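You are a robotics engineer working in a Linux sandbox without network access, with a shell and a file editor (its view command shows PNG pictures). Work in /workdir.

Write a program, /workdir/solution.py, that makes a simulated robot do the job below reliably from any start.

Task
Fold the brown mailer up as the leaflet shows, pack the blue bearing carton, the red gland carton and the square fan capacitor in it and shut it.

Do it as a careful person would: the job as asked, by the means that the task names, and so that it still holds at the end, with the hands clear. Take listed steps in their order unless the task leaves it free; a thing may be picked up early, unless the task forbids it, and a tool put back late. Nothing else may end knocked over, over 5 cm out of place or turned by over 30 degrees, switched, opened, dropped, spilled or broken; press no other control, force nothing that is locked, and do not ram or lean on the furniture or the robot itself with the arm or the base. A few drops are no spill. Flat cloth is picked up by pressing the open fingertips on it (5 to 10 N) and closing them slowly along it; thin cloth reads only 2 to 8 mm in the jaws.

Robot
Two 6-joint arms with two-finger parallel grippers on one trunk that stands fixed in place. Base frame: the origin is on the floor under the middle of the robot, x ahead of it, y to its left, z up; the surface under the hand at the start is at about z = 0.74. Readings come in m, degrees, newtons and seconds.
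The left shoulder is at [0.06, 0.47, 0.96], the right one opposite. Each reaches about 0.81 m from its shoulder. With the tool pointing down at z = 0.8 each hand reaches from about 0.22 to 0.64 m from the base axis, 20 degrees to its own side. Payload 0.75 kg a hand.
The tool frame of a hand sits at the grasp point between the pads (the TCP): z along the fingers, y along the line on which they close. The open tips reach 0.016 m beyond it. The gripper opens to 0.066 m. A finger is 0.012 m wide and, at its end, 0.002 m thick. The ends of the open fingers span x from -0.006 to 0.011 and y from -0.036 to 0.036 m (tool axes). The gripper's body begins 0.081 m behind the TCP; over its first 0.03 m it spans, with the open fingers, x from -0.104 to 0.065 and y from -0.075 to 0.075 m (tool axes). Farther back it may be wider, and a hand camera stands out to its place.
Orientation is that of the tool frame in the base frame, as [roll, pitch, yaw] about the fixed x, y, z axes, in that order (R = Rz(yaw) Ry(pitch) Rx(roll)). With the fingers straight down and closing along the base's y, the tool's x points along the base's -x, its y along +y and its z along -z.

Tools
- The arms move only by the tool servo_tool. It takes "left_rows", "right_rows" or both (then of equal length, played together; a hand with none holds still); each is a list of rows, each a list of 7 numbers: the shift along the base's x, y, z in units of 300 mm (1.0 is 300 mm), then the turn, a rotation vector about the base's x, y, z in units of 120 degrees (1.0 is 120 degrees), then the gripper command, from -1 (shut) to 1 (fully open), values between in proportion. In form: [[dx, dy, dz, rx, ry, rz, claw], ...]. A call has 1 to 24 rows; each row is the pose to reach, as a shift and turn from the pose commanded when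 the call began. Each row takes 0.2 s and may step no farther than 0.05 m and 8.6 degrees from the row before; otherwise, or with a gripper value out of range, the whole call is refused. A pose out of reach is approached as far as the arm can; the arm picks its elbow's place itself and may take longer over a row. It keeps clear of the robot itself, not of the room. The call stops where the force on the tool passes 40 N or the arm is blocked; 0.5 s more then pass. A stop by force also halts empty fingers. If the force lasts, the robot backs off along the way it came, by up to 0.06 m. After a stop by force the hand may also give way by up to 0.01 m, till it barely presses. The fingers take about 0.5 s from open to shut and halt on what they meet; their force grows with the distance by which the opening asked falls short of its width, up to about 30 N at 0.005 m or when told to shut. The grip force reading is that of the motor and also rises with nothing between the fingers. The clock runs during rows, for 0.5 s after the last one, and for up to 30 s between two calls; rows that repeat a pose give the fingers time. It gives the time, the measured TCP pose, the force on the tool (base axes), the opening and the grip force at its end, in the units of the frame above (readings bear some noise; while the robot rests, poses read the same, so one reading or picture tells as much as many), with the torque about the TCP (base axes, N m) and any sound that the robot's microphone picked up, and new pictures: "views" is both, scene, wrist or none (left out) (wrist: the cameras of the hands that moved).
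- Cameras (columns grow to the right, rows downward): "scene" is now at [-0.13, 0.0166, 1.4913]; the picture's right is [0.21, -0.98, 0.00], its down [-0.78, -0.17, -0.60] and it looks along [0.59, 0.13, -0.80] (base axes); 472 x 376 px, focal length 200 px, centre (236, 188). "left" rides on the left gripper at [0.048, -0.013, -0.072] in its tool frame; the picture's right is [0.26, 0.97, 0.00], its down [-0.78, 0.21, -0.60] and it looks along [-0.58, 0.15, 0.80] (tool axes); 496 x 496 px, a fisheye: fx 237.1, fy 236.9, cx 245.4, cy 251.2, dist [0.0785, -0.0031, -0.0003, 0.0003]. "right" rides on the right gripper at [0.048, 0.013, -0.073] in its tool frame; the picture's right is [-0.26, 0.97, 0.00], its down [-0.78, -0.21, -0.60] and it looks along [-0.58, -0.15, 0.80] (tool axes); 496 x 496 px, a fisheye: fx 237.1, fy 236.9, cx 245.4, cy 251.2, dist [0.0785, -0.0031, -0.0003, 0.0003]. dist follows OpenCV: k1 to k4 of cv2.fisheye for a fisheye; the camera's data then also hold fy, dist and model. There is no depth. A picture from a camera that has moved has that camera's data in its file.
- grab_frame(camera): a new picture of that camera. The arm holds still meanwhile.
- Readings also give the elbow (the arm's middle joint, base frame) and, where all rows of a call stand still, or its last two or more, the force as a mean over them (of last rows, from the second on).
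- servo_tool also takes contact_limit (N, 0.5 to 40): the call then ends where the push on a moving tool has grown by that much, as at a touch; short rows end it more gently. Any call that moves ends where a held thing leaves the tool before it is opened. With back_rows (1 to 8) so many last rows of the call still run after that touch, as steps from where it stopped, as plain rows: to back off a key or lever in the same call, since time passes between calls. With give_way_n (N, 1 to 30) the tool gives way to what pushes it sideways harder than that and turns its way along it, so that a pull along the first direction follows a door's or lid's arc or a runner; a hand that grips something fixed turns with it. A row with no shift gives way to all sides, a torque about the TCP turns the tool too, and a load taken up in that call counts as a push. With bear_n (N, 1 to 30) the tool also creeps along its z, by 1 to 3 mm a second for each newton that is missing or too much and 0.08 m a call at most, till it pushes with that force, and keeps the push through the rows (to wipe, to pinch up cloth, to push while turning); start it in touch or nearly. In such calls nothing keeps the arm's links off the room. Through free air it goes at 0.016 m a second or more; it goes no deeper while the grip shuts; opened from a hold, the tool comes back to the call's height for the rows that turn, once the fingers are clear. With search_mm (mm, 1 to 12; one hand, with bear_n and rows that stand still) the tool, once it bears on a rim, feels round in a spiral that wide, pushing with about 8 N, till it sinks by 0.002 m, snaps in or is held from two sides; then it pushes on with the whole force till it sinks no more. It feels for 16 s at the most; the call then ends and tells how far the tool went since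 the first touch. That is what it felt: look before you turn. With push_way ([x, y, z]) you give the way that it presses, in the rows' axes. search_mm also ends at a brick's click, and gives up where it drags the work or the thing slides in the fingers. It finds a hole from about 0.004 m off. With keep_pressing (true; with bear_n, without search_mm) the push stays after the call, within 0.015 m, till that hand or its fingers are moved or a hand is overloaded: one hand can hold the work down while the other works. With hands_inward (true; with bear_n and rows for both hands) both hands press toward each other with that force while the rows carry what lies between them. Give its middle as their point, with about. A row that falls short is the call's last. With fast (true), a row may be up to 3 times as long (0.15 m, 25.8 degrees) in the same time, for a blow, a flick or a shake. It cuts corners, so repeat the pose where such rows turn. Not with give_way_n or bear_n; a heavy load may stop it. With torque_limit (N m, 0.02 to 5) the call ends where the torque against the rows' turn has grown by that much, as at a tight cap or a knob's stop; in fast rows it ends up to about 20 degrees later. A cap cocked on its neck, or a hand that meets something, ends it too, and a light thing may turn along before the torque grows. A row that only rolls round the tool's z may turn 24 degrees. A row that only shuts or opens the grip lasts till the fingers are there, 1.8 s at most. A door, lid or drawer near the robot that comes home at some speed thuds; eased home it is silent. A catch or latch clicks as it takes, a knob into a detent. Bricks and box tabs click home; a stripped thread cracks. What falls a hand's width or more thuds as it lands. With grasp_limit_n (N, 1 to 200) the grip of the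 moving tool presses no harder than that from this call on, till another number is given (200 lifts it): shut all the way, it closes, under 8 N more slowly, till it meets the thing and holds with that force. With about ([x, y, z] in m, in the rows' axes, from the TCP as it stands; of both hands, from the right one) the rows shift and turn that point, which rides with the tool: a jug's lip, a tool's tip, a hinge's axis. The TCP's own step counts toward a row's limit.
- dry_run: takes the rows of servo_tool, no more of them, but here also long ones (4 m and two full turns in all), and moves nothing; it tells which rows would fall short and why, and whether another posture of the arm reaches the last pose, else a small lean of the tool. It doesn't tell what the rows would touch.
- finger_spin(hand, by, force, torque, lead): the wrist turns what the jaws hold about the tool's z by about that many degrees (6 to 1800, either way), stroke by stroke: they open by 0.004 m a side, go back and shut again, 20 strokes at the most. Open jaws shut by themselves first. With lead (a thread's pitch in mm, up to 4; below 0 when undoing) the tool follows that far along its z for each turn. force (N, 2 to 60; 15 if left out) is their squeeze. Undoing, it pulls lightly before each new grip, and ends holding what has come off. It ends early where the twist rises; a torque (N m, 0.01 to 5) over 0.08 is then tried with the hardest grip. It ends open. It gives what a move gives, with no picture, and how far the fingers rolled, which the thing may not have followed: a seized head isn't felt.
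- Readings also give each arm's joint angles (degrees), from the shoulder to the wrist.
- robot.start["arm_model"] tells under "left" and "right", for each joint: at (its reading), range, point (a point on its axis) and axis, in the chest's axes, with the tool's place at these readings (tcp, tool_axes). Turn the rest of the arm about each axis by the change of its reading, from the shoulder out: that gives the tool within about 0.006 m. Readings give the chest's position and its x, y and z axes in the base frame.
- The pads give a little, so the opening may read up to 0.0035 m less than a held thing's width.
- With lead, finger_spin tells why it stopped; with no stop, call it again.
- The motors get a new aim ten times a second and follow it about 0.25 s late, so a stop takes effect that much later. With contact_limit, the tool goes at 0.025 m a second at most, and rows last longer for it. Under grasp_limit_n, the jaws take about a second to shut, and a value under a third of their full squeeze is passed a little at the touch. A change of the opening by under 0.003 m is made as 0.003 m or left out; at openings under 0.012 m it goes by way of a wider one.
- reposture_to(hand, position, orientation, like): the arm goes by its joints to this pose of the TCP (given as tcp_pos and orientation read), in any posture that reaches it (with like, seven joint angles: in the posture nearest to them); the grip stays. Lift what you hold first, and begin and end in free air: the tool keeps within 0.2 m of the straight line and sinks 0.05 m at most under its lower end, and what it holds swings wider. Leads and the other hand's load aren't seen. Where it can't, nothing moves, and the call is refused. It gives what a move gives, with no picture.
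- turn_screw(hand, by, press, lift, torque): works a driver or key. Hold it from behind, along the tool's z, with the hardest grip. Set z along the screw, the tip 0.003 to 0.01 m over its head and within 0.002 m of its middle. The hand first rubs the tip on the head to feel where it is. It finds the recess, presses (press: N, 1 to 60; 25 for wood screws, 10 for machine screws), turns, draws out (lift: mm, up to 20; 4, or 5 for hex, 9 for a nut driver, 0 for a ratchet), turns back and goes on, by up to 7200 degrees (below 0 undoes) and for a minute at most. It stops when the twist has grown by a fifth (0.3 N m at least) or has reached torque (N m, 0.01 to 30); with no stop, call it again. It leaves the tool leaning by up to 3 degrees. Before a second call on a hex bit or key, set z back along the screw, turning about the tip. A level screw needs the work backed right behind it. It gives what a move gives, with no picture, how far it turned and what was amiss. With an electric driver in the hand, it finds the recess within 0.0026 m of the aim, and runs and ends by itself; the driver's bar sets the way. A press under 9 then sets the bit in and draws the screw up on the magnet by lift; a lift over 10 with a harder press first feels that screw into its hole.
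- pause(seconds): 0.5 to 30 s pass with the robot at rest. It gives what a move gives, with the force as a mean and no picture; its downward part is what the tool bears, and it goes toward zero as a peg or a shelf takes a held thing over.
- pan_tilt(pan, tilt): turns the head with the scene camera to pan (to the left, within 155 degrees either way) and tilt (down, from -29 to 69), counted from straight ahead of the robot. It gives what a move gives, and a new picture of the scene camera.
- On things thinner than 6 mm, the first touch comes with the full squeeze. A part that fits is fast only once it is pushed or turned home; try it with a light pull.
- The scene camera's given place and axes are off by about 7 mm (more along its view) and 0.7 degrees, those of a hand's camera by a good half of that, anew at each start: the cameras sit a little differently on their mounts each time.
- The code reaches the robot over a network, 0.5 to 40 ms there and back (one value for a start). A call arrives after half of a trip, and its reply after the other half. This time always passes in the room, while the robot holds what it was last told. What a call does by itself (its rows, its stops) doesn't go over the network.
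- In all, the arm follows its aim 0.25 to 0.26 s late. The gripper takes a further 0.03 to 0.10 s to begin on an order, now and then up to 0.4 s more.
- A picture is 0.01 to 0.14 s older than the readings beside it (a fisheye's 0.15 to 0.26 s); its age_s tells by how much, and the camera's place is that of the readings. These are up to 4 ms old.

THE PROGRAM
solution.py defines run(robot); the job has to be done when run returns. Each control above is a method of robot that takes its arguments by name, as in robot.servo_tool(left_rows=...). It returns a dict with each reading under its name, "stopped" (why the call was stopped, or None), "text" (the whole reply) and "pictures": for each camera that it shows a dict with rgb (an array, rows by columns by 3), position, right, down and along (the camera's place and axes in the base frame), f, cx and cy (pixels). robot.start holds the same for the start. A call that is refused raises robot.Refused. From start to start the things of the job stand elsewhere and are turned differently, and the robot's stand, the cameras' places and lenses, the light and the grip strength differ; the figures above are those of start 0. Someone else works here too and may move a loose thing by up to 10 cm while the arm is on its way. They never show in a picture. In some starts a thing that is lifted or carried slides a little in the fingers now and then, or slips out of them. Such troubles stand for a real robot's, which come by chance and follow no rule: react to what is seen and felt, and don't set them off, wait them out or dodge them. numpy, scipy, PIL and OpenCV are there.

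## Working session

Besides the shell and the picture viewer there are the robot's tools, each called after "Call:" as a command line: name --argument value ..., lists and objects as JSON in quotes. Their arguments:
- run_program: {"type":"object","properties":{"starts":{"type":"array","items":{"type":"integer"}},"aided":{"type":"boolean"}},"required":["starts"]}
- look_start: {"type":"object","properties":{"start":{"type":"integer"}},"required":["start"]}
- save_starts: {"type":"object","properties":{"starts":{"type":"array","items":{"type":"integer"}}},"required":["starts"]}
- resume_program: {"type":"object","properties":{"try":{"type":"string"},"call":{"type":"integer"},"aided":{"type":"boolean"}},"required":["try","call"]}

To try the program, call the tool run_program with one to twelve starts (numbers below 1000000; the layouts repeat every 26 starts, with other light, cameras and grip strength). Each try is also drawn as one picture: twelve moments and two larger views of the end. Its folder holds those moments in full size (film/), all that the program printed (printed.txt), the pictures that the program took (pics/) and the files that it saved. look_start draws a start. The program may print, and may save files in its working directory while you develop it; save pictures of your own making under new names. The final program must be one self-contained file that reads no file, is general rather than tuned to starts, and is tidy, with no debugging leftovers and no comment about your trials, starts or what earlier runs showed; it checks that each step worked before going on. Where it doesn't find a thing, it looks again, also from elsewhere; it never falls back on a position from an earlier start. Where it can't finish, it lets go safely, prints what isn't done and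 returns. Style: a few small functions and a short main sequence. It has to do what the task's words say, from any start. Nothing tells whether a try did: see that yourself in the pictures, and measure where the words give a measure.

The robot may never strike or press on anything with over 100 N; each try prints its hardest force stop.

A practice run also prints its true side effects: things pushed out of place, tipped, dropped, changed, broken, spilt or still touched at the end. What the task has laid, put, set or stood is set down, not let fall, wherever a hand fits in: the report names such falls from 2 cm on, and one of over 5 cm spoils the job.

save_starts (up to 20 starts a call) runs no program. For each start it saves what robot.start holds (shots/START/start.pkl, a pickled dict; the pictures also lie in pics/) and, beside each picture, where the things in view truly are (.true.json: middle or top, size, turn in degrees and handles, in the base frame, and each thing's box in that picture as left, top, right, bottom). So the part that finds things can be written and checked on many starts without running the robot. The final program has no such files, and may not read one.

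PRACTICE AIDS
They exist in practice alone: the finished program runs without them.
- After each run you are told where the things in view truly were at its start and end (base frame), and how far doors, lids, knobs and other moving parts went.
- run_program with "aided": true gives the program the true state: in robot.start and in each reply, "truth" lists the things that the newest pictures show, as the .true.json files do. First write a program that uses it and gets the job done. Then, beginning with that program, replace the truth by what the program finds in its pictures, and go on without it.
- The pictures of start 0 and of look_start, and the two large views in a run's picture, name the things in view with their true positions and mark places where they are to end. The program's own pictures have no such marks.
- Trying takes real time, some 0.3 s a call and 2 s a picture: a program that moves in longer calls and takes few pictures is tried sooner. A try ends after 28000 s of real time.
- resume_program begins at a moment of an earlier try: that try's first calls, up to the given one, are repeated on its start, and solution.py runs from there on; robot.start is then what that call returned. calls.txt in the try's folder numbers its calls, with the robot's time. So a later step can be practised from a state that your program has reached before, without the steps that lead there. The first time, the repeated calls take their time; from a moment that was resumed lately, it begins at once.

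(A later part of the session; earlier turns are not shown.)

```bash
cd /workdir && cat lib.py
```

```text
import re

import cv2
import numpy as np
from scipy.optimize import least_squares
from scipy.spatial.transform import Rotation

def say(*a): print(*[round(float(x),1) if isinstance(x,(float,np.floating)) else x for x in a])
inv = np.linalg.inv
norm = np.linalg.norm
HANDS = ('left', 'right')
SIDE = {'left': 1, 'right': -1}
TABLE = 740.0
CARD = 3.0
TABLE_COLOUR = (97, 119, 105)

# ---------------------------------------------------------------- rigid motions (mm, degrees)

def turn(vector):
    return cv2.Rodrigues(np.radians(np.asarray(vector, float)))[0]

def turn_of(R):
    return Rotation.from_matrix(R[:3, :3]).as_rotvec(degrees=True)

def pose(R=np.eye(3), p=(0, 0, 0)):
    T = np.eye(4)
    T[:3, :3], T[:3, 3] = R, p
    return T

def nudge(x):
    return pose(turn(x[:3]), x[3:])

def about(point, vector):
    R = turn(vector)
    return pose(R, point - R @ point)

def apply(T, points):
    return np.asarray(points, float) @ T[:3, :3].T + T[:3, 3]

def unit(v):
    v = np.asarray(v, float)
    return v / (norm(v, axis=-1, keepdims=True) + 1e-12)

def planar(x, y, yaw):
    return pose(turn([0, 0, yaw]), [x, y, TABLE])

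def yaw_of(T):
    return np.degrees(np.arctan2(T[1, 0], T[0, 0]))

def apart(A, B):
    return norm((A - B)[:3, 3]) + norm(turn_of(A @ inv(B))) * 1.5

def blend(A, B, s, point=np.zeros(3)):
    R = turn(turn_of(B[:3, :3] @ A[:3, :3].T) * s) @ A[:3, :3]
    return pose(R, (1 - s) * apply(A, point) + s * apply(B, point) - R @ point)

# ---------------------------------------------------------------- cameras

def project(pic, P):
    if 'dist' not in pic:
        return P[..., :2] / np.maximum(P[..., 2:], 1) * pic['f'] + [pic['cx'], pic['cy']]
    r = np.hypot(P[..., 0], P[..., 1]) + 1e-9
    t = np.arctan2(r, P[..., 2])
    bent = t * np.polyval([*pic['dist'][::-1], 1], t * t)
    return P[..., :2] * (bent / r)[..., None] * [pic['f'], pic['fy']] + [pic['cx'], pic['cy']]

def stated_camera(pic):
    R = Rotation.from_matrix(np.array([pic['right'], pic['down'], pic['along']]).T).as_matrix()
    return pose(R, np.array(pic['position']) * 1000)

def sample(image, px, outside=0):
    px = px.astype(np.float32)
    return cv2.remap(image, px[..., 0], px[..., 1], cv2.INTER_LINEAR, borderValue=outside)

def edge_normals(pic, T, P, tangent, outward):
    at = project(pic, apply(T, P))
    n = unit(project(pic, apply(T, P + tangent)) - at)[:, ::-1] * [1, -1]
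    return at, n * np.sign(((project(pic, apply(T, P + outward)) - at) * n).sum(1))[:, None]

def find_steps(image, at, n, reach, gate=None):
    """Where the image falls most steeply along each normal: the places and the heights of the steps."""
    o = np.arange(-reach - 1.5, reach + 1.51, .25)
    line = at[:, None] + o[:, None] * n[:, None]
    s = sample(image, line)
    fall = s[:, :-8] - s[:, 8:]
    if gate is not None:
        fall = fall * gate(line[:, :-8], line[:, 8:])
    i, k = fall[:, 2:-2].argmax(1) + 2, np.arange(len(at))
    a, b, c = fall[k, i - 2], fall[k, i], fall[k, i + 2]
    off = o[i + 4] + np.clip(.25 * (a - c) / (a - 2 * b + c - 1e-6), -.5, .5)
    return at + off[:, None] * n, np.where(abs(off) < reach - .1, b, 0)

# ---------------------------------------------------------------- the mailer

def both_v(half):
    return half + [(u, -v) for u, v in half[::-1]]

def both_u(half):
    return half + [(-u, v) for u, v in half[::-1]]

def blank():
    """Each panel: parent, a point of its crease, the crease's axis, outline (u to the lid, v to the left)."""
    ear = [(59.5, 95), (59.5, 143), (64, 147.3), (101.5, 147.3), (115.5, 123), (118, 95)]
    wing = [(122.5, 87), (123.5, 97), (128, 107), (139.5, 120), (153, 131), (169, 141), (204, 141), (223, 87)]
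    panels = {
        'base': (None, None, None, both_v([(56.5, 98.2), (-56.5, 98.2)])),
        'back': ('base', (56.5, 0), (0, -1), both_v([(56.5, 95), (119.5, 95)])),
        'front': ('base', (-56.5, 0), (0, 1), both_v([(-56.5, 95), (-119.5, 95), (-119.5, 10), (-112.5, 7)])),
        'lid': ('back', (119.5, 0), (0, -1), both_v([(119.5, 87.3), (229.5, 87.3)])),
        'tuck': ('lid', (229.5, 0), (0, -1), both_v([(229.5, 82.7), (268, 82.8), (277, 79.8), (283.3, 73), (286.3, 62)]))}
    for hand, s in SIDE.items():
        for name, parent, v, outline in (
                ('back ear', 'back', 95, ear), ('front ear', 'front', 95, [(-u, v) for u, v in ear]),
                ('wing', 'lid', 87, wing), ('outer', 'base', 98.2, both_u([(58, 98.2), (58, 161.3)])),
                ('top', hand + ' outer', 161.3, both_u([(54.2, 161.3), (54, 168.2)])),
                ('inner', hand + ' top', 168.2, both_u([(54, 168.2), (50.7, 229.7)]))):
            panels[hand + ' ' + name] = (parent, (0, s * v), (s, 0), [(u, s * v) for u, v in outline])
    return panels

PANELS = blank()
OUTLINES = {name: np.array(p[3], np.float32) for name, p in PANELS.items()}

def panel_frames(angles):
    frames = {'base': np.eye(4)}
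    for name, (parent, point, axis, _) in list(PANELS.items())[1:]:
        frames[name] = frames[parent] @ about(np.r_[point, CARD / 2], np.r_[axis, 0] * angles.get(name, 0))
    return frames

def within(outline, p):
    return cv2.pointPolygonTest(outline, (float(p[0]), float(p[1])), False) >= 0

def rim(name, step=4):
    """Points along a panel's outline with their outward normals."""
    q, out = OUTLINES[name], []
    for a, b in zip(q, np.roll(q, -1, 0)):
        n, count = unit([b[1] - a[1], a[0] - b[0]]), int(norm(b - a) / step)
        n *= -1 if within(q, (a + b) / 2 + n * .3) else 1
        out += [[*(a + (b - a) * (k + .5) / count), CARD, *n, 0] for k in range(count)]
    return np.array(out)

FLAT_RIM = np.array([r for name in PANELS for r in rim(name)
                     if not any(within(q, r[:2] + r[3:5] * d) for q in OUTLINES.values() for d in (1, 3, 6))])

def balanced(rgb):
    """The picture with its warmth and brightness set by the table's top."""
    r, g, b = np.log(cv2.GaussianBlur(rgb.astype(np.float32), (0, 0), 2) + 4).transpose(2, 0, 1)
    top = (g - (r + b) / 2 > .07) & (g - r > .04) & (g > 4)
    gain = np.log(TABLE_COLOUR / np.median(rgb[top], 0)) if top.sum() > 500 else np.zeros(3)
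    return (rgb * np.exp([gain[0], (gain[0] + gain[2]) / 2, gain[2]])).astype(np.float32)

def colours(rgb):
    """How much each pixel looks like the green top, like card, white, blue, red or black: each from 0 to 1."""
    r, g, b = np.log(cv2.GaussianBlur(rgb, (0, 0), .8) + 4).transpose(2, 0, 1)
    over = lambda value, least, span=.08: np.clip((value - least) / span, 0, 1)
    out = {'blue': over(b - np.maximum(g, r), .12), 'red': over(r - g, .3) * over(b - g, -.22), 'white': over(np.minimum(r, b), 4.9, .2)}
    out['card'] = over(r - b, .2) * (1 - out['red']) * (r > g)
    out['green'] = over(g - r, .04) * (1 - out['blue'])
    out['white'] *= (1 - out['card']) * (1 - out['green'])
    tint, top = g - (r + b) / 2, out['green'] > .5
    out['grey'] = over(np.median(np.r_[tint[top], .15]) - tint, .075, .05) * (1 - out['card']) * (1 - out['red']) * (1 - out['blue'])
    out['black'] = out['grey'] * over(np.median(np.r_[g[top], 4.7]) - g, .15, .15)
    return out

def card_shade(rgb):
    """+1 where a picture shows card, -1 where it shows the green top or anything pale, 0 where it can't tell."""
    seen = colours(rgb)
    return seen['card'] - seen['green'] - seen['white']

def top_view(pic, camera, centre, size, step, z=TABLE + CARD):
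    X, Y = np.meshgrid(*(middle + np.arange(-half, half + step / 2, step) for middle, half in zip(centre, np.broadcast_to(size, 2))), indexing='ij')
    P = np.stack([X, Y, np.full_like(X, z)], -1)
    return sample(pic['rgb'].astype(np.float32), project(pic, apply(inv(camera), P)), TABLE_COLOUR), P

def search(view, faces, shade, centre, size, yaws, step, rim=20, barred=lambda P: 0):
    """Where on the table a body's shadow, cast from the camera, best covers the pixels that `shade` rates high; and how well."""
    eye = view[1][:3, 3]
    cast = lambda P: (eye + (P - eye) * (eye[2] - TABLE) / (eye[2] - P[:, 2:]))[:, :2] - centre
    shadows = {yaw: [cast(apply(planar(*centre, yaw), face)) / step for face in faces] for yaw in yaws}
    half = int(max(abs(q).max() for shadow in shadows.values() for q in shadow) + 2 * rim / step)
    rgb, P = top_view(*view, centre, (half + np.floor_divide(size, step)) * step, step, TABLE)
    rating, best = shade(rgb).astype(np.float32), (None, -np.inf)
    for yaw, shadow in shadows.items():
        shape = np.zeros((2 * half + 1,) * 2, np.float32)
        for q in shadow:
            cv2.fillPoly(shape, [np.round((q[:, ::-1] + half) * 16).astype(np.int32)], 1, shift=4)
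        shape -= cv2.GaussianBlur(shape, (0, 0), rim / step)
        score = cv2.matchTemplate(rating, shape, cv2.TM_CCORR) / abs(shape).sum() - barred(P[half:-half, half:-half])
        i, j = np.unravel_index(score.argmax(), score.shape)
        if score[i, j] > best[1]:
            best = planar(*P[i + half, j + half, :2], yaw), float(score[i, j])
    return best

def search_mailer(view, angles, centre, size, yaws):
    frames = panel_frames(angles)
    return search(view, [apply(frames[name], np.c_[q, np.full(len(q), CARD)]) for name, q in OUTLINES.items()], card_shade, centre, size, yaws, 4)

ITEMS = {'square fan capacitor': ('black', 47, 30, 17), 'blue bearing carton': ('blue', 46, 46, 16), 'red gland carton': ('red', 42, 42, 18)}

def search_item(view, name, centre, size, step, **options):
    colour, length, width, height = ITEMS[name]
    def shade(rgb):
        seen = colours(rgb)
        near = lambda mask: cv2.dilate(cv2.blur(mask, (int(4 / step),) * 2), np.ones((int(40 / step) | 1,) * 2))
        if step == 1:
            seen['black'] = seen['grey'] * (1 - seen['white'])
        own = (seen['grey'] + seen['red'] + seen['blue']) * near(seen[colour])
        if colour == 'black':
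            own *= 1 - near(seen['red'] + seen['blue'])
        return own - (1 - own) * (1 - .7 * seen['white'])
    foot = np.array([[1, 1, 0], [-1, 1, 0], [-1, -1, 0], [1, -1, 0]]) * [length / 2, width / 2, 0]
    top = foot + [0, 0, height]
    faces = [top] + [np.array([foot[k - 1], foot[k], top[k], top[k - 1]]) for k in range(4)]
    return search(view, faces, shade, centre, size, np.arange(0, 90 if length == width else 180, 2.5 * step), step, 8, **options)

def free_depth(view):
    """How far back the table is free in the middle, up to the leaflet's foot."""
    rgb, P = top_view(*view, (700, 0), (160, 240), 4, TABLE)
    white = cv2.morphologyEx((colours(rgb)['white'] > .5).astype(np.uint8), cv2.MORPH_OPEN, np.ones((2, 15)))
    return P[(white > 0) & (abs(P[..., 1]) < 150), 0].min(initial=850)

def fit_flat(pic, T, reaches=(12, 6, 3, 2), spread=(4, 20)):
    """The flat blank in the camera's frame, from a guess T; with the fit's information matrix and its points."""
    rgb, guess = pic['rgb'].astype(np.float32), T
    red = cv2.GaussianBlur(rgb[..., 0] - .5 * rgb[..., 1], (0, 0), .6)
    lit = cv2.erode((cv2.GaussianBlur(rgb.max(2), (0, 0), 1) > 66).astype(np.float32), np.ones((3, 3)))
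    N = FLAT_RIM[:, 3:]
    for reach in reaches:
        P = FLAT_RIM[:, :3].copy()
        P[((inv(T)[:3, 3] - P) * N).sum(1) > 0, 2] = 0
        at, n = edge_normals(pic, T, P, np.cross(N, [0, 0, 1]), N)
        seen, height = find_steps(red, at, n, reach)
        ok = (height > 12) & (sample(lit, (seen + n * 3)[None])[0] > .9)
        def misfit(x):
            U = nudge(x) @ T
            off = U @ inv(guess)
            return np.r_[((project(pic, apply(U, P[ok])) - seen[ok]) * n[ok]).sum(1),
                         turn_of(off) / spread[0] * .3, off[:3, 3] / spread[1] * .3]
        fit = least_squares(misfit, np.zeros(6), loss='cauchy', f_scale=max(.4, reach / 5), diff_step=None)
        T = nudge(fit.x) @ T
    return T, fit.jac.T @ fit.jac, int((abs(fit.fun[:-6]) < .6).sum())

RIMS = {name: rim(name, 3) for name in PANELS}

def cover(pic, T, frames):
    """The pixels that the mailer covers, with its base at T in the camera's frame."""
    mask = np.zeros(pic['rgb'].shape[:2], np.float32)
    for name, points in RIMS.items():
        for z in (0, CARD):
            P = apply(T @ frames[name], points[:, :3] * [1, 1, z / CARD])
            P = P[P[:, 2] > .2 * norm(P, axis=1)]
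            if len(P) > 2:
                cv2.fillPoly(mask, [np.round(project(pic, P) * 16).astype(np.int32)], 1, shift=4)
    return mask

def outline_matches(pic, T, frames, reach):
    """Points of each panel on the mailer's outline, and where the picture shows that outline."""
    rgb, mask, out = pic['rgb'].astype(np.float32), cover(pic, T, frames), {}
    warmth, card = cv2.GaussianBlur(rgb[..., 0] - rgb[..., 2], (0, 0), .6), colours(rgb)['card']
    leaves_card = lambda a, b: (sample(card, a + (a - b) * .4) > .5) * (sample(card, b + (b - a) * .7) < .5)
    lit = cv2.erode((cv2.GaussianBlur(rgb.max(2), (0, 0), 1) > 60).astype(np.float32), np.ones((3, 3)))
    for name, points in RIMS.items():
        U, P, N = T @ frames[name], points[:, :3].copy(), points[:, 3:]
        eye = inv(U)[:3, 3]
        P[(((eye - P) * N).sum(1) > 0) == (eye[2] > 0), 2] = 0
        at, n = edge_normals(pic, U, P, np.cross(N, [0, 0, 1]), N)
        seen, height = find_steps(warmth, at, n, reach, leaves_card)
        free = sample(mask, at[:, None] + n[:, None] * np.array([2, 3.5, 5])[:, None]).max(1) == 0
        ok = free & (height > 12) & (sample(lit, (seen + n * 3)[None])[0] > .9) & (apply(U, P)[:, 2] > 10)
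        out[name] = P[ok], seen[ok], n[ok]
    return out

def fit_mailer(views, box, angles, free, reaches=(12, 6, 3, 2), doubt=10):
    """The mailer's place on the table and the angles of the creases named in `free`, from its outline in the views."""
    def state(x):
        return box @ nudge([0, 0, x[2], x[0], x[1], 0]), {**angles, **{name: angles.get(name, 0) + a for name, a in zip(free, x[3:])}}
    def bases(x):
        return [nudge(np.r_[slip, 0, 0, 0]) @ inv(camera) @ state(x)[0] for (_, camera), slip in zip(views, x[3 + len(free):].reshape(-1, 3))]
    def misfit(x):
        frames = panel_frames(state(x)[1])
        return np.concatenate([((project(pic, apply(T @ frames[name], P)) - seen) * n).sum(1) for (pic, _), T, found in zip(views, bases(x), matches)
                               for name, (P, seen, n) in found.items() if len(P)] + [np.zeros(0)])
    spread = np.r_[doubt, doubt, doubt / 2, np.full(len(free), 15), np.full(3 * len(views), .04)]
    x = np.zeros(len(spread))
    for reach in reaches:
        matches = [outline_matches(pic, T, panel_frames(state(x)[1]), reach) for (pic, _), T in zip(views, bases(x))]
        scale = max(.5, reach / 4)
        x = least_squares(lambda x: np.r_[np.arctan(misfit(x) / scale) * scale, x / spread * .5], x, x_scale=spread, max_nfev=8).x
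    return *state(x), int((abs(misfit(x)) < 1).sum())

def search_angle(views, box, angles, name, choices):
    """The angle of one crease at which the mailer best covers the card that the views show."""
< truncated lines 292-360 >
...imits[5] + [spare, -spare])]

    def solve(self, X):
        """Joint angles for a pose with the wrist as it is now and its roll within range, and whether they reach the pose with ease."""
        q = self.q + self.offsets
        for s in (.5, 1):
            q = self.inverse(blend(self.pose, X, s), q, -720)
        q[5] = (q[5] + 180) % 360 - 180
        spare = np.minimum(q - self.limits[:, 0], self.limits[:, 1] - q)
        return q, norm((self.forward(q) - X)[:3, 3]) < .5 and (spare > [5, 5, 20, 5, 5, 15]).all() and abs(q[4]) > 12

    def read(self, reply):
        R = Rotation.from_euler('xyz', reply[self.name + '_orientation'], degrees=True).as_matrix()
        self.reading = pose(R, np.array(reply[self.name + '_tcp_pos']) * 1000)
        self.q = self.inverse(self.reading, np.array(reply[self.name + '_joint angles'])[JOINTS])
        self.width = reply[self.name + '_width'] * 1000

    @property
    def pose(self):
        return self.forward(self.q + self.offsets)

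    @property
    def target(self):
        return self.forward(self.aim + self.offsets)

    def fit_mount(self, shots):
        """Find how the camera sits on the hand from the fingers' outline in its pictures."""
        x = np.zeros(6)
        for reach in (16, 8, 4, 2):
            found = []
            for pic, width in shots:
                green = cv2.GaussianBlur(pic['rgb'][..., 1].astype(np.float32), (0, 0), .6)
                P, tangent, outward = finger_edges(width)
                at, n = edge_normals(pic, inv(self.mount @ nudge(x)), P, tangent, outward)
                seen, height = find_steps(-green, at, n, reach, lambda a, b: sample(green, a) < 85)
                found.append((pic, P[height > 15], seen[height > 15], n[height > 15]))
            def misfit(x):
                T = inv(self.mount @ nudge(x))
                return np.concatenate([((project(pic, apply(T, P)) - seen) * n).sum(1) for pic, P, seen, n in found] + [x / [1, 1, 1, 6, 6, 12]])
            x = least_squares(misfit, x, loss='cauchy', f_scale=max(.4, reach / 5)).x
        self.mount = self.mount @ nudge(x)
        return x

def tool(at, along, across, point=TIP):
    """The hand's pose with its `point` at `at`, the fingers pointing `along` and closing `across`."""
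    z = unit(along)
    y = unit(across - z * (z @ across))
    R = np.array([np.cross(y, z), y, z]).T
    return pose(R, at - R @ point)

def hand_at(at, yaw, lean=0, roll=0, point=TIP):
    """Fingers down, leaning by `lean` toward the heading `yaw`, and rolled about themselves."""
    R = turn([0, 0, yaw]) @ turn([0, -lean, 0]) @ np.diag([-1., 1, -1]) @ turn([0, 0, roll])
    return pose(R, at - R @ point)

class Cell:
    squeeze, carrying, clicks = 200, False, 0

    def __init__(self, robot):
        self.robot, self.reply = robot, robot.start
        self.arms = {name: Arm(name, robot.start) for name in HANDS}
        self.box, self.scene_fix, self.angles, self.items = None, np.eye(4), {}, {}

    def take(self, reply):
        self.reply = reply
        self.clicks += ''.join(re.findall('heard:.*', reply['text'])).count('click')
        for arm in self.arms.values():
            arm.read(reply)

    def jump(self, name, X, over=False):
        """Go to a pose by the joints, with the wrist the usual way or turned over."""
        arm = self.arms[name]
        q = arm.inverse(X, arm.q + arm.offsets)
        if (q[4] < 0) != over:
            q = np.r_[q[:3], q[3] % 360 - 180, -q[4], q[5] % 360 - 180]
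        arm.aim = arm.inverse(X, q) - arm.offsets
        self.order(arm, arm.forward(arm.aim + arm.bias), arm.aim)

    def order(self, arm, command, like):
        """Command a pose outright, where rows only give shifts from the last command."""
        arm.command, angles = command, Rotation.from_matrix(command[:3, :3]).as_euler('xyz', degrees=True)
        self.take(self.robot.reposture_to(hand=arm.name, position=list(command[:3, 3] / 1000), orientation=list(angles), like=list(np.insert(like, 2, 0))))

    def move(self, speed=150, hold=2, **paths):
        """Lead the fingertips through poses; a pose may come paired with the opening to reach there."""
        paths = {name: [p if isinstance(p, tuple) else (p, None) for p in (path if isinstance(path, list) else [path])] for name, path in paths.items()}
        last = {name: (self.arms[name].target, self.arms[name].grip) for name in paths}
        steps = {name: [] for name in paths}
        for k in range(max(map(len, paths.values()))):
            legs = {}
            for name, path in paths.items():
                X, grip = path[min(k, len(path) - 1)]
                legs[name] = last[name], (last[name][0] if X is None else X, last[name][1] if grip is None else grip)
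                last[name] = legs[name][1]
            count = int(max(max(norm(apply(A, TIP) - apply(B, TIP)) / speed / .2, norm(turn_of(B @ inv(A))) / 5.5, abs(g - h) / 25) for (A, g), (B, h) in legs.values()) + .999) or 1
            for name, ((A, g), (B, h)) in legs.items():
                steps[name] += [(blend(A, B, s, TIP), g + s * (h - g)) for s in np.arange(1, count + 1) / count]
        return self.play({name: self.commands(self.arms[name], s, hold) for name, s in steps.items()})

    def commands(self, arm, steps, hold):
        """Poses to command so that the joints, which trail by their friction, pass through the steps."""
        out = []
        for X, grip in steps + steps[-1:] * hold:
            q = arm.inverse(X, arm.aim + arm.offsets, 8) - arm.offsets
            arm.trail = np.clip(arm.trail + (q - arm.aim) * 10, -1, 1)
            arm.aim, arm.grip = q, grip
            arm.borne = arm.borne + np.clip(arm.load - arm.borne, -3, 3)
            T, J = arm.forward(q, True)
            strain = (J[:3].T @ np.cross(T[:3, :3] @ arm.contact, arm.borne) + np.degrees(J[3:]).T @ arm.borne) / 1000 / STIFFNESS
            out.append((arm.forward(q + arm.trail * DEAD_BAND + arm.bias + strain), grip))
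        return out

    def subdivide(self, commands):
        out = {name: [(self.arms[name].command, None)] for name in commands}
        for row in zip(*commands.values()):
            legs = [(poses, poses[-1][0], X, grip) for poses, (X, grip) in zip(out.values(), row)]
            count = int(max(max(norm((B - A)[:3, 3]) / 48, norm(turn_of(B @ inv(A))) / 8.3) for _, A, B, _ in legs)) + 1
            for poses, A, B, grip in legs:
                poses += [(blend(A, B, (k + 1) / count), grip) for k in range(count)]
        return {name: poses[1:] for name, poses in out.items()}

    def play(self, commands):
        """Send the commands as rows; False if they were cut short."""
        for _ in range(40):
            commands, rows = self.subdivide(commands), {}
            for name, todo in commands.items():
                last = self.arms[name].command
                rows[name + '_rows'] = [[*(X[:3, 3] - last[:3, 3]) / 300, *turn_of(X @ inv(last)) / 120, float(np.clip(grip / OPEN * 2 - 1, -1, 1))] for X, grip in todo[:24]]
            self.take(self.robot.servo_tool(**rows, grasp_limit_n=self.squeeze))
            cut = self.reply['stopped'] or 'out of reach' in self.reply['text']
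            slip = None if self.carrying else re.search(r'row (\d+).*held thing left', self.reply['text'])
            for name, todo in commands.items():
                arm = self.arms[name]
                if slip:
                    self.order(arm, todo[int(slip[1]) - 1][0], arm.q)
                elif cut:
                    arm.aim = arm.q
                    self.order(arm, arm.forward(arm.q + arm.bias), arm.q)
                else:
                    arm.command = todo[:24][-1][0]
            if cut and not slip:
                return False
            commands = {name: todo[int(slip[1]) - 1 if slip else 24:] for name, todo in commands.items()}
            if not any(commands.values()):
                return True
        return False

    def swing(self, name, X, grip=None):
        """Go straight to a pose, turning the hand the way round that the wrist allows."""
        arm = self.arms[name]
        start, q = arm.target, arm.solve(X)[0]
        path = [(arm.forward(q * s + (1 - s) * (arm.aim + arm.offsets))[:3, :3], apply(blend(start, X, s, TIP), TIP)) for s in (.25, .5, .75)]
        return self.go(**{name: [(pose(R, p - R @ TIP), grip) for R, p in path] + [X]})

    def go(self, speed=150, within=1.5, **paths):
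        """Move through free air, and make up for what the soft joints fall short."""
        done = self.move(speed, **paths)
        goals = {name: self.arms[name].target for name in paths}
        for _ in range(3):
            for name in goals if done else ():
                arm = self.arms[name]
                arm.bias = np.clip(arm.bias + np.clip(arm.aim - arm.q, -1, 1) * .8 * (abs(arm.trail) > .9), -3, 3)
            goals = {name: X for name, X in goals.items() if norm(apply(X, TIP) - apply(self.arms[name].pose, TIP)) > within}
            if not done or not goals:
                break
            for name in goals:
                self.arms[name].aim = self.arms[name].q
            done = self.move(**goals)
        return done

    def push(self, name, path, speed=40, most=10, within=1.5):
        """Lead a hand through poses and openings against a light spring, aiming beyond each by what it falls short."""
        extra = np.zeros(3)
        for X, grip in path:
            for _ in range(3):
                self.move(speed, **{name: (pose(p=extra) @ X, grip)})
                short = apply(X, TIP) - apply(self.arms[name].pose, TIP)
                extra = np.clip(extra + short * .8, -most, most)
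                if norm(short) < within:
                    break
            say('push', short, extra)

    def view(self, name):
        """A new picture, with its camera's pose."""
        pic = self.robot.grab_frame(camera=name)['pictures'][name]
        camera = stated_camera(pic) @ self.scene_fix if name == 'scene' else self.arms[name].pose @ self.arms[name].mount
        return {**pic, 'rgb': balanced(pic['rgb'])}, camera

    def bare_view(self, name):
        """A new view with the hands painted over in the table's colour."""
        pic, camera = self.view(name)
        if name != 'scene':
            cv2.circle(pic['rgb'], (int(pic['cx']), int(pic['cy'])), 330, TABLE_COLOUR, 140)
            pic['rgb'][-70:] = TABLE_COLOUR
        for arm in self.arms.values():
            fingers = [(np.linspace(*ends, 9).reshape(-1, 3) + [0, arm.width / 2, 0]) * [1, s, 1] for s in (1, -1) for ends in (FINGER[:2], FINGER[2:])]
            for part in fingers + [np.vstack([BODY, BODY - [0, 0, 60]])] * (arm.name != name):
                P = apply(inv(camera) @ arm.pose, part)
                P = P[P[:, 2] > .1 * norm(P, axis=1)]
                if len(P):
                    hull = cv2.convexHull(project(pic, P).astype(np.int32))
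                    cv2.polylines(cv2.fillConvexPoly(pic['rgb'], hull, TABLE_COLOUR), [hull], True, TABLE_COLOUR, 10)
        return pic, camera

    def look(self, hands=(), free=(), search={}):
        """Bring the mailer's place, and the creases named, up to date; tells how far the mailer was from where it was thought to be."""
        before, scene, views = self.box, self.view('scene'), [self.view(name) for name in hands]
        (_, here), (there, elsewhere) = (search_mailer(scene, self.angles, self.box[:2, 3], size, yaw_of(self.box) + yaws)
                                         for size, yaws in ((12, np.arange(-3, 4, 3)), (140, np.arange(-32, 33, 4))))
        box = fit_mailer([scene], there if elsewhere > here + .04 else self.box, self.angles, free, (4, 3, 2))[0]
        if apart(box, self.box) > 5:
            self.box = box
        for name, choices in search.items():
            self.angles[name] = search_angle(views + [scene], self.box, self.angles, name, choices)
        free = [*free, *search]
        while hands:
            box, angles, self.count = fit_mailer(views, self.box, self.angles, free)
            steady = [name for name in free if abs(angles[name] - self.angles.get(name, 0)) < 18]
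            if steady == free:
                self.box, self.angles = box, angles
                break
            say('wild', {name: round(angles[name]) for name in free})
            free = steady
        return apart(before, self.box)

    def survey(self):
        """Look at the flat blank from several stations and fit the joints' zero errors to what is seen."""
        middle, sightings = np.array([np.clip(self.box[0, 3], 320, 360), self.box[1, 3] / 3, TABLE]), []
        for k, (at, yaw, lean, roll) in enumerate(STATIONS):
            self.go(within=30, **{name: (hand_at(middle + np.multiply(at, [1, s, 1]), s * yaw, lean, s * roll), OPEN) for name, s in SIDE.items()})
            for name, arm in self.arms.items():
                pic, camera = self.view(name)
                if k == 0:
                    arm.fit_mount([(pic, arm.width)])
                    camera = arm.pose @ arm.mount
                guess, _ = search_mailer((pic, camera), {}, self.box[:2, 3], 60, yaw_of(self.box) + np.arange(-10, 11, 2))
                T, information, count = fit_flat(pic, inv(camera) @ guess)
                if count > 60:
                    sightings.append((name, arm.q, T, information))
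        return self.adjust(sightings)

    def align_scene(self):
        """Fit the scene camera's mounting to the flat blank, whose place the hands have measured."""
        pic, camera = self.view('scene')
        T = fit_flat(pic, inv(camera) @ self.box, (9, 5, 3, 2), (1.5, 4))[0]
        self.scene_fix = self.scene_fix @ inv(camera) @ self.box @ inv(T)

    def adjust(self, sightings):
        """Fit the joints' zero errors and the blank's place to the sightings, leaving out those that don't agree."""
        x = np.r_[self.arms['left'].offsets, self.arms['right'].offsets, self.box[:2, 3], yaw_of(self.box)]
        slack = np.diag(np.square([.12, .12, .12, .6, .6, .6]))
        def misfit(x):
            out = [x[:12] / np.tile([1, 1, 1, 2, 2, 4], 2)]
            for name, q, T, information in sightings:
                arm = self.arms[name]
                off = inv(arm.forward(q + (x[:6] if name == 'left' else x[6:12])) @ arm.mount) @ planar(*x[12:]) @ inv(T)
                out.append(np.linalg.cholesky(inv(inv(information) * .3 + slack)).T @ np.r_[turn_of(off), off[:3, 3]])
            return np.concatenate(out)
        while all(sum(sighting[0] == name for sighting in sightings) >= 4 for name in HANDS):
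            fit = least_squares(misfit, x, loss='soft_l1', f_scale=2)
            x, errors = fit.x, norm(fit.fun[12:].reshape(-1, 6), axis=1)
            say('adjust', x, errors)
            if errors.max() < 5:
                self.arms['left'].offsets, self.arms['right'].offsets, self.box = x[:6], x[6:12], planar(*x[12:])
                return True
            del sightings[errors.argmax()]
        return False
```

```bash
cd /workdir && sed -n 288,364p lib.py
```

```text
    return *state(x), int((abs(misfit(x)) < 1).sum())

def search_angle(views, box, angles, name, choices):
    """The angle of one crease at which the mailer best covers the card that the views show."""
    shades = [card_shade(pic['rgb'].astype(np.float32)) for pic, _ in views]
    scores = [sum((cover(pic, inv(camera) @ box, panel_frames({**angles, name: a})) * shade).sum() for (pic, camera), shade in zip(views, shades)) for a in choices]
    return choices[int(np.argmax(scores))]

# ---------------------------------------------------------------- the arms

TIP = np.array([3., 0, 16])
OPEN = 66.
DEAD_BAND = np.array([.2, 1.1, .45, .25, .25, .25])
STIFFNESS = np.array([1.5, 4.6, 6, .3, 1.2, .3])
JOINTS = [0, 1, 3, 4, 5, 6]
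STATIONS = [([50, 150, 160], -30, -15, 0), ([-10, 150, 105], -60, 0, 0), ([100, 170, 100], -100, 0, 0),
            ([10, 140, 80], -100, 45, 0), ([70, 150, 80], -10, -15, 0), ([40, 130, 80], -80, 10, -60)]

BODY = np.array([[30, 76, -72], [30, -76, -72], [-38, 76, -72], [-38, -76, -72], [66, 0, -70], [-113, 22, -94], [-113, -22, -94]])
BULK = np.array([[[-15, -52, -20], [16, 52, 16]], [[-27, -62, -72], [30, 62, -20]], [[-38, -76, -103], [30, 76, -72]],
                 [[30, -31, -92], [66, 31, -70]], [[-113, -22, -135], [-38, 22, -94]], [[-37, -37, -230], [37, 37, -103]]])
FINGER = np.array([[[-2, 0, 16], [8, 0, 16], [8, 2, 16], [-2, 2, 16]], [[-27, 6, -50], [26, 6, -50], [26, 30, -50], [-27, 30, -50]],
                   [[-27, 6, -66], [20, 6, -66], [20, 75, -62], [-27, 75, -66]], [[-5, 20, -32], [20, 20, -32], [20, 75, -32], [-5, 75, -32]]])
LEANS = (0, 12, -12, 25, -25, 38)

def finger_edges(width):
    """Points on the outline of both fingers as the hand's camera sees it, with tangents and outward ways."""
    out = []
    for s in (1, -1):
        a, b, inner, heel, outer, core = (np.array([x, s * (y + width / 2), z]) for x, y, z in (
            (8, 0, 16), (-1.8, 0, 16), (-23.5, 6, -44.5), (8, 2.1, 16), (16.2, 19.6, -24.5), (2, 4, 0)))
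        for p, q, steps in ((a, b, np.linspace(.25, .75, 5)), (b, inner, np.linspace(.08, .9, 14)), (heel, outer, np.linspace(.08, .8, 14))):
            out += [[p + t * (q - p), unit(q - p), (p + t * (q - p) - core) * .1] for t in steps]
    return np.array(out).transpose(1, 0, 2)

class Arm:
    load = borne = np.zeros(3)
    contact = TIP

    def __init__(self, name, start):
        self.name, self.side = name, SIDE[name]
        model, chest = start['arm_model'][name], np.array(start['chest position'])
        self.zero, self.limits = np.array(model['at'])[JOINTS], np.array(model['range'])[JOINTS]
        self.points, self.axes = (np.array(model['point'])[JOINTS] + chest) * 1000, unit(np.array(model['axis'])[JOINTS])
        self.tool = pose(Rotation.from_matrix(np.array(model['tool_axes']).T).as_matrix(), (model['tcp'] + chest) * 1000)
        self.offsets, self.bias, self.grip = np.zeros(6), np.array([0, -1., 0, 0, 0, 0]), OPEN
        self.read(start)
        self.mount = inv(self.reading) @ stated_camera(start['pictures'][name])
        self.mount[:3, 3] = 48.3, -12.8 * self.side, -73
        self.command, self.aim, self.trail = self.reading, self.q, np.zeros(6)

    def forward(self, q, jacobian=False):
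        T, points, axes = np.eye(4), [], []
        for point, axis, angle in zip(self.points, self.axes, q - self.zero):
            points.append(apply(T, point))
            axes.append(T[:3, :3] @ axis)
            T = T @ about(point, axis * angle)
        T = T @ self.tool
        if jacobian:
            return T, np.vstack([np.transpose(axes), np.radians(np.cross(axes, T[:3, 3] - points).T)])
        return T

    def inverse(self, X, q, spare=0):
        weights = np.array([3, 3, 3, 1, 1, 1])
        for _ in range(25):
            T, J = self.forward(q, True)
            e, J = np.r_[turn_of(X[:3, :3] @ T[:3, :3].T), X[:3, 3] - T[:3, 3]] * weights, J * weights[:, None]
            if abs(e).max() < .01:
                break
            step = np.linalg.solve(J.T @ J + .01 * np.eye(6), J.T @ e)
            q = q + step * min(1, 15 / abs(step).max())
            q[:5] = np.clip(q[:5], *self.limits[:5].T)
        return np.r_[q[:5], np.clip(q[5], *self.limits[5] + [spare, -spare])]

    def solve(self, X):
        """Joint angles for a pose with the wrist as it is now and its roll within range, and whether they reach the pose with ease."""
        q = self.q + self.offsets
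```

```bash
cd /workdir && sed -n 1,370p job.py
```

```text
from dev import *
OTHER = {'left': 'right', 'right': 'left'}
UP = np.array([0, 0, 1.])
WALLS = {'front': -1, 'back': 1}
BENCH = 390.0

class Stuck(Exception):
    pass

# ---------------------------------------------------------------- poses by the mailer

def each(path):
    return {hand: path(hand) for hand in HANDS}

def raised(X, height):
    return pose(p=height * UP) @ X

def backed(X, length):
    return X @ pose(p=[0, 0, -length])

def finger(width=OPEN):
    """The tip of the finger that lies lowest when a hand leans in from its side; with a negative width, the other one."""
    return TIP + [0, width / 2, 0]

def place(c, hand, at, lean=0, heading=90, roll=-90, point=TIP, tilt=0):
    """A hand's pose by the mailer's axes, mirrored for the right hand; at heading 90 it leans in from its own side, at 0 from the front."""
    s = SIDE[hand]
    R = hand_at(np.zeros(3), -heading * s, lean, roll * s)[:3, :3] @ turn([0, -tilt, 0])
    return c.box @ pose(R, np.multiply(at, [1, s, 1]) - R @ (point * [1, s, 1]))

def where(c, hand, point=TIP):
    s = SIDE[hand]
    return apply(inv(c.box) @ c.arms[hand].pose, point * [1, s, 1]) * [1, s, 1]

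def on_panel(c, hand, name, u, w, off=0, **angles):
    """Where a point of the blank's underside gets to, by the hand's mirrored axes, with the creases at these angles."""
    s, full = SIDE[hand], lambda key: key if key in PANELS else f'{hand} {key}'.replace('_', ' ')
    frames = panel_frames({**c.angles, **{full(key): angle for key, angle in angles.items()}})
    return apply(frames[full(name)], [u, s * w, -off]) * [1, s, 1]

def side_arc(u, hinge, radius, angle):
    a = np.radians(angle)
    return np.array([u, hinge + radius * np.cos(a), CARD / 2 + radius * np.sin(a)])

def stand_by(c, *hands):
    c.move(**{hand: place(c, hand, [-60, 200, 130], 35) for hand in hands})

def lookout(hand, variant=0):
    x, y, z, yaw = ((330, 460, 220, -20), (400, 330, 260, -70), (440, 480, 240, 30))[variant % 3]
    return hand_at([x, y * SIDE[hand], TABLE + z], yaw * SIDE[hand])

def withdraw(c, variant=0):
    c.move(250, **each(lambda hand: (lookout(hand, variant), OPEN)))
    for hand in HANDS:
        if c.arms[hand].q[4] < 0:
            c.jump(hand, lookout(hand, variant))

def pinch(c, *hands):
    """Shut the fingers; tells whether each hand has card between them."""
    c.move(hold=4, **{hand: (None, 0) for hand in hands})
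    say('pinch', *[c.arms[hand].width for hand in hands])
    return all(1 < c.arms[hand].width < 22 for hand in hands)

def let_go(c, *hands, width=26):
    for hand in hands:
        c.arms[hand].load = np.zeros(3)
    c.move(hold=3, **{hand: (None, width) for hand in hands})
    c.move(**{hand: backed(c.arms[hand].target, 70) for hand in hands})

def press(c, force, *hands):
    for hand in hands:
        c.arms[hand].load = -force * UP
    c.move(hold=4, **{hand: (None, None) for hand in hands})

# ---------------------------------------------------------------- finding the blank and making room

def find_blank(c):
    """Find the flat blank and calibrate both arms and the scene camera on it."""
    for hand in HANDS:
        c.jump(hand, lookout(hand))
    for pan in (0, 0, 20, -20):
        c.take(c.robot.pan_tilt(pan=pan, tilt=54))
        scene = c.view('scene')
        c.box, score = search_mailer(scene, {}, np.array([380, 0]), 280, np.arange(-60, 61, 3))
        say('blank', score, c.box[:2, 3], yaw_of(c.box))
        if score > .25:
            surveyed = c.survey()
            withdraw(c)
            if surveyed:
                return c.align_scene()
    raise Stuck('the flat mailer was not found')

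def touch_point(c, hand):
    """A point of the flat card that the hand reaches with ease."""
    rows = [(-10, 150)] if 'back' in c.angles else [(-10, 220), (15, 220), (40, 220), (80, 130)]
    points = np.array([(u, SIDE[hand] * w, 0) for u, most in rows for w in range(40, most + 1, 10)])
    wish = [max(c.box[0, 3] - 10, 310), c.box[1, 3] / 2 + 130 * SIDE[hand], TABLE]
    return points[norm(apply(c.box, points) - wish, axis=1).argmin()]

def slide(c, x):
    """Drag the mailer with two fingertips to the middle of the table, square to the robot."""
    goal = planar(x, 0, 0)
    for _ in range(4):
        if apart(c.box, goal) < 14:
            return
        points = each(lambda hand: touch_point(c, hand))
        both = lambda box, z: each(lambda hand: hand_at(apply(box, points[hand] + z * UP), -90 * SIDE[hand], 25, -90 * SIDE[hand]))
        c.move(**{hand: (X, 0) for hand, X in both(c.box, 70).items()})
        c.go(**both(c.box, 10))
        if c.look(HANDS) < 12:
            c.move(30, 0, **both(c.box, 2))
            press(c, 5, *HANDS)
            c.move(60, **each(lambda hand: [both(blend(c.box, goal, s), 2)[hand] for s in (.25, .5, .75, 1)]))
            press(c, 0, *HANDS)
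            c.box = goal
        c.move(**each(lambda hand: [raised(c.arms[hand].target, z) for z in (10, 80)]))
        c.look(HANDS)
    if apart(c.box, goal) > 40:
        raise Stuck('the mailer would not slide into place')

# ---------------------------------------------------------------- handling the items

def spot_item(c, name, wrong=()):
    """Find an item roughly, by the best sighting of the three cameras that lies off the leaflet and off the places found empty."""
    barred = lambda P: ((P[..., 0] > c.depth - 10) & (abs(P[..., 1]) < 250)) + sum(norm(P - spot, axis=-1) < 30 for spot in wrong)
    sightings = [search_item(c.bare_view(camera), name, np.array([460, y]), (250, size), 4, barred=barred)
                 for camera, y, size in (('scene', 0, 660), ('left', 360, 300), ('right', -360, 300))]
    say('spot', name, *[np.r_[score * 100, X[:2, 3]] for X, score in sightings], item_truth(c, name))
    return max(sightings, key=lambda sighting: sighting[1])[0]

def touches_mailer(c, X, margin=8):
    frames = panel_frames(c.angles)
    P = np.vstack([apply(inv(X) @ c.box @ frames[name], points[:, :3]) for name, points in RIMS.items()])
    return any(((P > low - margin) & (P < high + margin)).all(1).any() for low, high in BULK)

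def grasps(c, hand, name, leans, worst=8):
    """Ways to hold an item by two of its sides, each as the hand's pose in the item's frame; the best first."""
    arm, item, found = c.arms[hand], c.items[name], []
    others = [other[:3, 3] for key, other in c.items.items() if key != name]
    for yaw in range(90, 450, 90 if ITEMS[name][1] == ITEMS[name][2] else 180):
        for lean in leans:
            hold = hand_at([0, 0, 4.5], yaw, lean)
            (q, easy), (_, easy_above) = arm.solve(item @ hold), arm.solve(item @ backed(hold, 60))
            body = apply(item @ hold, BODY)
            crowded = sum(norm(apply(item @ hold, finger(w)) - other) < 48 for other in others for w in (OPEN, -OPEN))
            crowded += ((body[:, 0] > c.depth - 15) & (abs(body[:, 1]) < 330)).any()
            crowded += 2 * any(touches_mailer(c, item @ backed(hold, length)) for length in (0, 35)) + 9 * touches_mailer(c, item @ backed(hold, 70))
            if crowded <= worst and easy and easy_above and not ((body[:, 0] < 185) & (body[:, 2] < TABLE + 105)).any():
                found.append((abs(lean) + abs(q[5]) / 10 + 50 * crowded, hold))
    return [hold for _, hold in sorted(found, key=lambda pair: pair[0])]

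def close_in(c, name):
    """Bring the nearer hand over an item and measure its place from there; tells which hand."""
    wrong = []
    for attempt in range(9):
        hand = HANDS[int(c.items[name][1, 3] < 0)]
        holds = grasps(c, hand, name, LEANS)
        if holds:
            c.swing(hand, c.items[name] @ backed(holds[0], 70), OPEN)
            seen, score = search_item(c.bare_view(hand), name, c.items[name][:2, 3], 50, 1)
            say('close', name, score * 100, seen[:2, 3], yaw_of(seen), item_truth(c, name))
            if score > .5:
                shift, c.items[name] = norm((seen - c.items[name])[:3, 3]), seen
                if shift < 25:
                    return hand
                continue
        wrong.append(c.items[name][:3, 3])
        c.swing(hand, lookout(hand))
        withdraw(c, attempt)
        c.items[name] = spot_item(c, name, wrong[-2:])
        withdraw(c)
    raise Stuck(f'the {name} was not found within reach')

def holds_item(c, hand, name):
    return abs(c.arms[hand].width - ITEMS[name][1] + 1) < 4

def pick(c, hand, name, hold):
    """Take an item up a little; tells the hand's pose in the item's frame, or None if it isn't held."""
    arm, width = c.arms[hand], ITEMS[name][1]
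    c.swing(hand, c.items[name] @ backed(hold, 50), OPEN)
    seen, score = search_item(c.bare_view(hand), name, c.items[name][:2, 3], 16, 1)
    say('pick', name, score * 100, seen[:2, 3], yaw_of(seen), item_truth(c, name))
    if score < .5:
        return None
    period = 90 if width == ITEMS[name][2] else 180
    item = c.items[name] = planar(*seen[:2, 3], yaw_of(c.items[name]) + (yaw_of(seen @ inv(c.items[name])) + period / 2) % period - period / 2)
    c.go(80, **{hand: item @ backed(hold, 24)})
    c.move(50, **{hand: item @ hold})
    say('down', apply(inv(item) @ arm.pose, TIP))
    if arm.pose[2, 3] < arm.target[2, 3] + 5:
        c.squeeze = 18
        c.move(hold=5, **{hand: (None, 0)})
        say('grip', arm.width)
        if holds_item(c, hand, name):
            c.carrying = True
            held = inv(item) @ arm.pose
            c.move(80, **{hand: raised(item @ hold, 26)})
            if holds_item(c, hand, name):
                return held
    release(c, hand, OPEN)

def release(c, hand, width):
    c.squeeze, c.carrying = 200, False
    c.move(hold=3, **{hand: (None, width)})
    c.move(**{hand: backed(c.arms[hand].target, 70)})

def in_the_way(c, p, x):
    """Whether a point of the table lies where the hands will work, or where the blank will pass on its way there."""
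    swept = np.vstack([apply(blend(c.box, planar(x, 0, 0), s), FLAT_RIM[::3, :3]) for s in np.linspace(.15, 1, 7)])
    return abs(p[1]) < (415 if abs(p[0] - BENCH) < 105 else 335) or norm(swept[:, :2] - p[:2], axis=1).min() < 48

def parking(c, hand, name, hold, scene, x):
    """The free spot nearest to the hand's side of the work, where it can set the item down."""
    rgb, P = top_view(*scene, (430, 450 * SIDE[hand]), (220, 200), 5, TABLE)
    bare = (colours(rgb)['green'] > .1) | (norm(P - c.items[name][:3, 3], axis=2) < 50)
    room = cv2.distanceTransform(bare.astype(np.uint8), cv2.DIST_L2, 5)[8:-8:2, 8:-8:2] * 5
    spots = P[8:-8:2, 8:-8:2].reshape(-1, 3)
    for k in np.argsort(norm(spots[:, :2] - [400, 440 * SIDE[hand]], axis=1) + 20 * np.maximum(65 - room.ravel(), 0)):
        spot = planar(*spots[k, :2], yaw_of(c.items[name]))
        if not in_the_way(c, spots[k], x) and c.arms[hand].solve(spot @ hold)[1]:
            return spot

def park(c, name, x):
    """Carry an item, low over the table, to a free spot beside the work."""
    for _ in range(6):
        scene = c.view('scene')
        hand = close_in(c, name)
        for hold in grasps(c, hand, name, LEANS):
            spot = parking(c, hand, name, hold, scene, x)
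            if spot is not None:
                break
        else:
            break
        held = pick(c, hand, name, hold)
        if held is not None:
            c.move(120, **{hand: raised(spot @ held, 26)})
            if holds_item(c, hand, name):
                c.move(50, **{hand: raised(spot @ held, .5)})
            c.items[name] = c.arms[hand].pose @ inv(held)
            c.items[name] = planar(*c.items[name][:2, 3], yaw_of(c.items[name]))
            release(c, hand, OPEN)
            close_in(c, name)
        c.swing(hand, lookout(hand))
        if held is not None and not in_the_way(c, c.items[name][:3, 3] + [0, 12 * SIDE[hand], 0], x):
            return
    raise Stuck(f'the {name} could not be moved out of the way')

def make_room(c):
    """Clear the items from the work and lay the blank there, short of the leaflet."""
    c.depth = free_depth(c.view('scene'))
    x = np.clip(c.depth - 305, 290, BENCH)
    c.items = {name: spot_item(c, name) for name in ITEMS}
    for name in sorted(ITEMS, key=lambda name: -abs(c.items[name][1, 3])):
        if in_the_way(c, c.items[name][:3, 3] - [0, 10 * np.sign(c.items[name][1, 3]), 0], x):
            park(c, name, x)
    c.look()
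    slide(c, x)
    withdraw(c)
    c.survey()

# ---------------------------------------------------------------- folding

def pry_up(c, hand, name, u, edge, angle, tilt=0):
    """Press one finger on the card, shut the other on a flap's edge, and tip the hand over."""
    arm, gap = c.arms[hand], 3
    corner = np.array([5. * (tilt > 0), 0, 0])
    at = lambda z, a=0, width=OPEN: place(c, hand, [u, edge + gap - OPEN, z], 1.8 - a, point=finger(-width) + corner, tilt=tilt)
    for force in (14, 16, 18, 18, 18):
        c.move(**{hand: (at(70), OPEN)})
        c.go(**{hand: at(12)})
        c.look([hand])
        c.go(40, .7, **{hand: at(6)})
        c.move(20, 0, **{hand: at(2.5)})
        arm.contact = finger(-OPEN * arm.side) + corner
        press(c, force, hand)
        c.squeeze, arm.grip = 4, 0
        c.move(hold=6, **{hand: at(2.5, 0, OPEN - gap)})
        say('shut', arm.width, where(c, hand, finger(-arm.width) + corner), where(c, hand, finger(arm.width) + corner))
        for a in (3, 12, angle):
            held = arm.width > 55
            if held:
                c.move(**{hand: at(2.5, a, arm.width)})
        say('tipped', arm.width, where(c, hand, finger(-arm.width) + corner), where(c, hand, finger(arm.width) + corner), c.reply[hand + '_contact_force'])
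        c.squeeze, arm.grip, arm.load = 200, OPEN if held and arm.width > 50 else arm.width, np.zeros(3)
        c.move(hold=5, **{hand: (None, None)})
        c.move(**{hand: [raised(arm.target, 20), (at(70), OPEN)]})
        arm.contact = TIP
        if held:
            stand_by(c, hand)
            c.look([hand], search={name: (.46 * angle - 5, 0)})
            if c.angles[name] > 7:
                return
    raise Stuck(f'the {name} would not lift')

def ear_grip(c, hand, wall, angle, steep=0):
    """The pose that holds an ear near its crease, from the side, when its wall stands at `angle`; a steep hand bends the ear back."""
    s, ear = SIDE[hand], f'{hand} {wall} ear'
    lean = 45 + angle / 45 + 12 * (wall == 'back') * np.sin(np.radians(angle)) - np.interp(angle, [105, 155], [0, steep])
    along = hand_at(np.zeros(3), -90 * s, lean)[:3, 2]
    bend = np.degrees(np.arctan(panel_frames({wall: angle})[wall][:3, 2] @ along / (s * along[1])))
    E = panel_frames({wall: angle, ear: bend})[ear]
    return c.box @ tool(apply(E, [WALLS[wall] * 98.5, s * 105, CARD / 2]), along, -s * E[:3, 2])

def reach_under_ears(c, wall):
    at = lambda hand, r, a, width, z=0: (place(c, hand, side_arc((98.5 - 6 * (r > 30)) * WALLS[wall], 95, r, a) + z * UP, 45 + 10 * (a < 20), point=finger(width)), width)
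    c.move(**each(lambda hand: at(hand, 75, 0, OPEN, 60)))
    c.go(**each(lambda hand: at(hand, 66, 0, OPEN, 8)))
    c.look(HANDS, [f'{hand} {wall} ear' for hand in HANDS])
    c.go(40, **each(lambda hand: at(hand, 58, 0, OPEN, 3)))
    c.move(60, **each(lambda hand: [at(hand, 41, 6, OPEN), at(hand, 41, 35, 40), at(hand, 24, 33, 16)]))
    c.move(40, **each(lambda hand: (ear_grip(c, hand, wall, 0), 12)))

def reach_over_ears(c, wall):
    at = lambda hand, length: (backed(ear_grip(c, hand, wall, c.angles[wall]), length), 54)
    c.move(**each(lambda hand: at(hand, 70)))
    c.look(HANDS, [wall])
    c.go(80, **each(lambda hand: [at(hand, 45), at(hand, 0)]))

def overbend(c, wall, reach, most, steep=0):
    """Hold a wall by both ears and roll it far past upright, since the crease springs back."""
    arc = lambda a, b: each(lambda hand: [ear_grip(c, hand, wall, t, steep) for t in np.linspace(a, b, int(abs(b - a) / 9) + 2)[1:]])
    for _ in range(3):
        reach(c, wall)
        if pinch(c, *HANDS):
            break
        let_go(c, *HANDS)
    else:
        raise Stuck(f'the ears of the {wall} wall could not be held')
    c.move(**arc(c.angles.get(wall, 0), most))
    snap(c, 'over', ('scene',))
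    c.move(**arc(most, 100))
    let_go(c, *HANDS)
    c.angles.update({wall: 82, **{f'{hand} {wall} ear': -8 - .7 * steep for hand in HANDS}})
    c.look(HANDS, search={wall: np.arange(2, 100, 12)})
    snap(c, 'free', ('scene', 'left'))
    if c.angles[wall] < 60:
        raise Stuck(f'the {wall} wall would not stay up')

def loosen_ears(c, wall):
    stand_by(c, *HANDS)
    for hand in HANDS:
        pry_up(c, hand, f'{hand} {wall} ear', 80 * WALLS[wall], 147.3, 33, tilt=30 * (wall == 'back'))

def set_wrists(c, over, wall):
    beside = each(lambda hand: place(c, hand, [60 * WALLS[wall], 230, 130], 50, roll=-90 if wall == 'back' else -175))
    for hand in HANDS:
        c.swing(hand, beside[hand])
        c.jump(hand, beside[hand], over)

def wall_grip(c, hand, angle):
    """The pose that holds the back wall by its end, under the lid's wing."""
    s, lean = SIDE[hand], np.radians(65)
    return c.box @ panel_frames({'back': angle})['back'] @ tool([102, s * 85, CARD / 2], [-np.cos(lean), -s * np.sin(lean), 0], [0, 0, -s])

def hold_back_wall(c, hand, angle=86):
    for _ in range(3):
        c.swing(hand, raised(backed(wall_grip(c, hand, c.angles['back']), 85), 10), 32)
        c.go(80, **{hand: [backed(wall_grip(c, hand, c.angles['back']), length) for length in (50, 0)]})
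        if pinch(c, hand):
            c.arms[hand].load, c.angles['back'] = -7 * UP, angle
            return c.move(**{hand: wall_grip(c, hand, angle)})
        let_go(c, hand)
        c.swing(hand, place(c, hand, [-60, 200, 130], 35))
        c.look(HANDS, ['back'])
    raise Stuck('the back wall could not be held')

def sweep_back_ear(c, hand, most=165):
    poke = lambda bend, out=40, up=0: place(c, hand, on_panel(c, hand, 'back ear', 90, 95 + out, 4, back_ear=bend) + up * UP, 54, tilt=np.interp(bend, [0, 100, 160], [2, 8, 18]))
    c.move(**{hand: (poke(-25, 75, 15), 0)})
    c.go(**{hand: poke(-28)})
```

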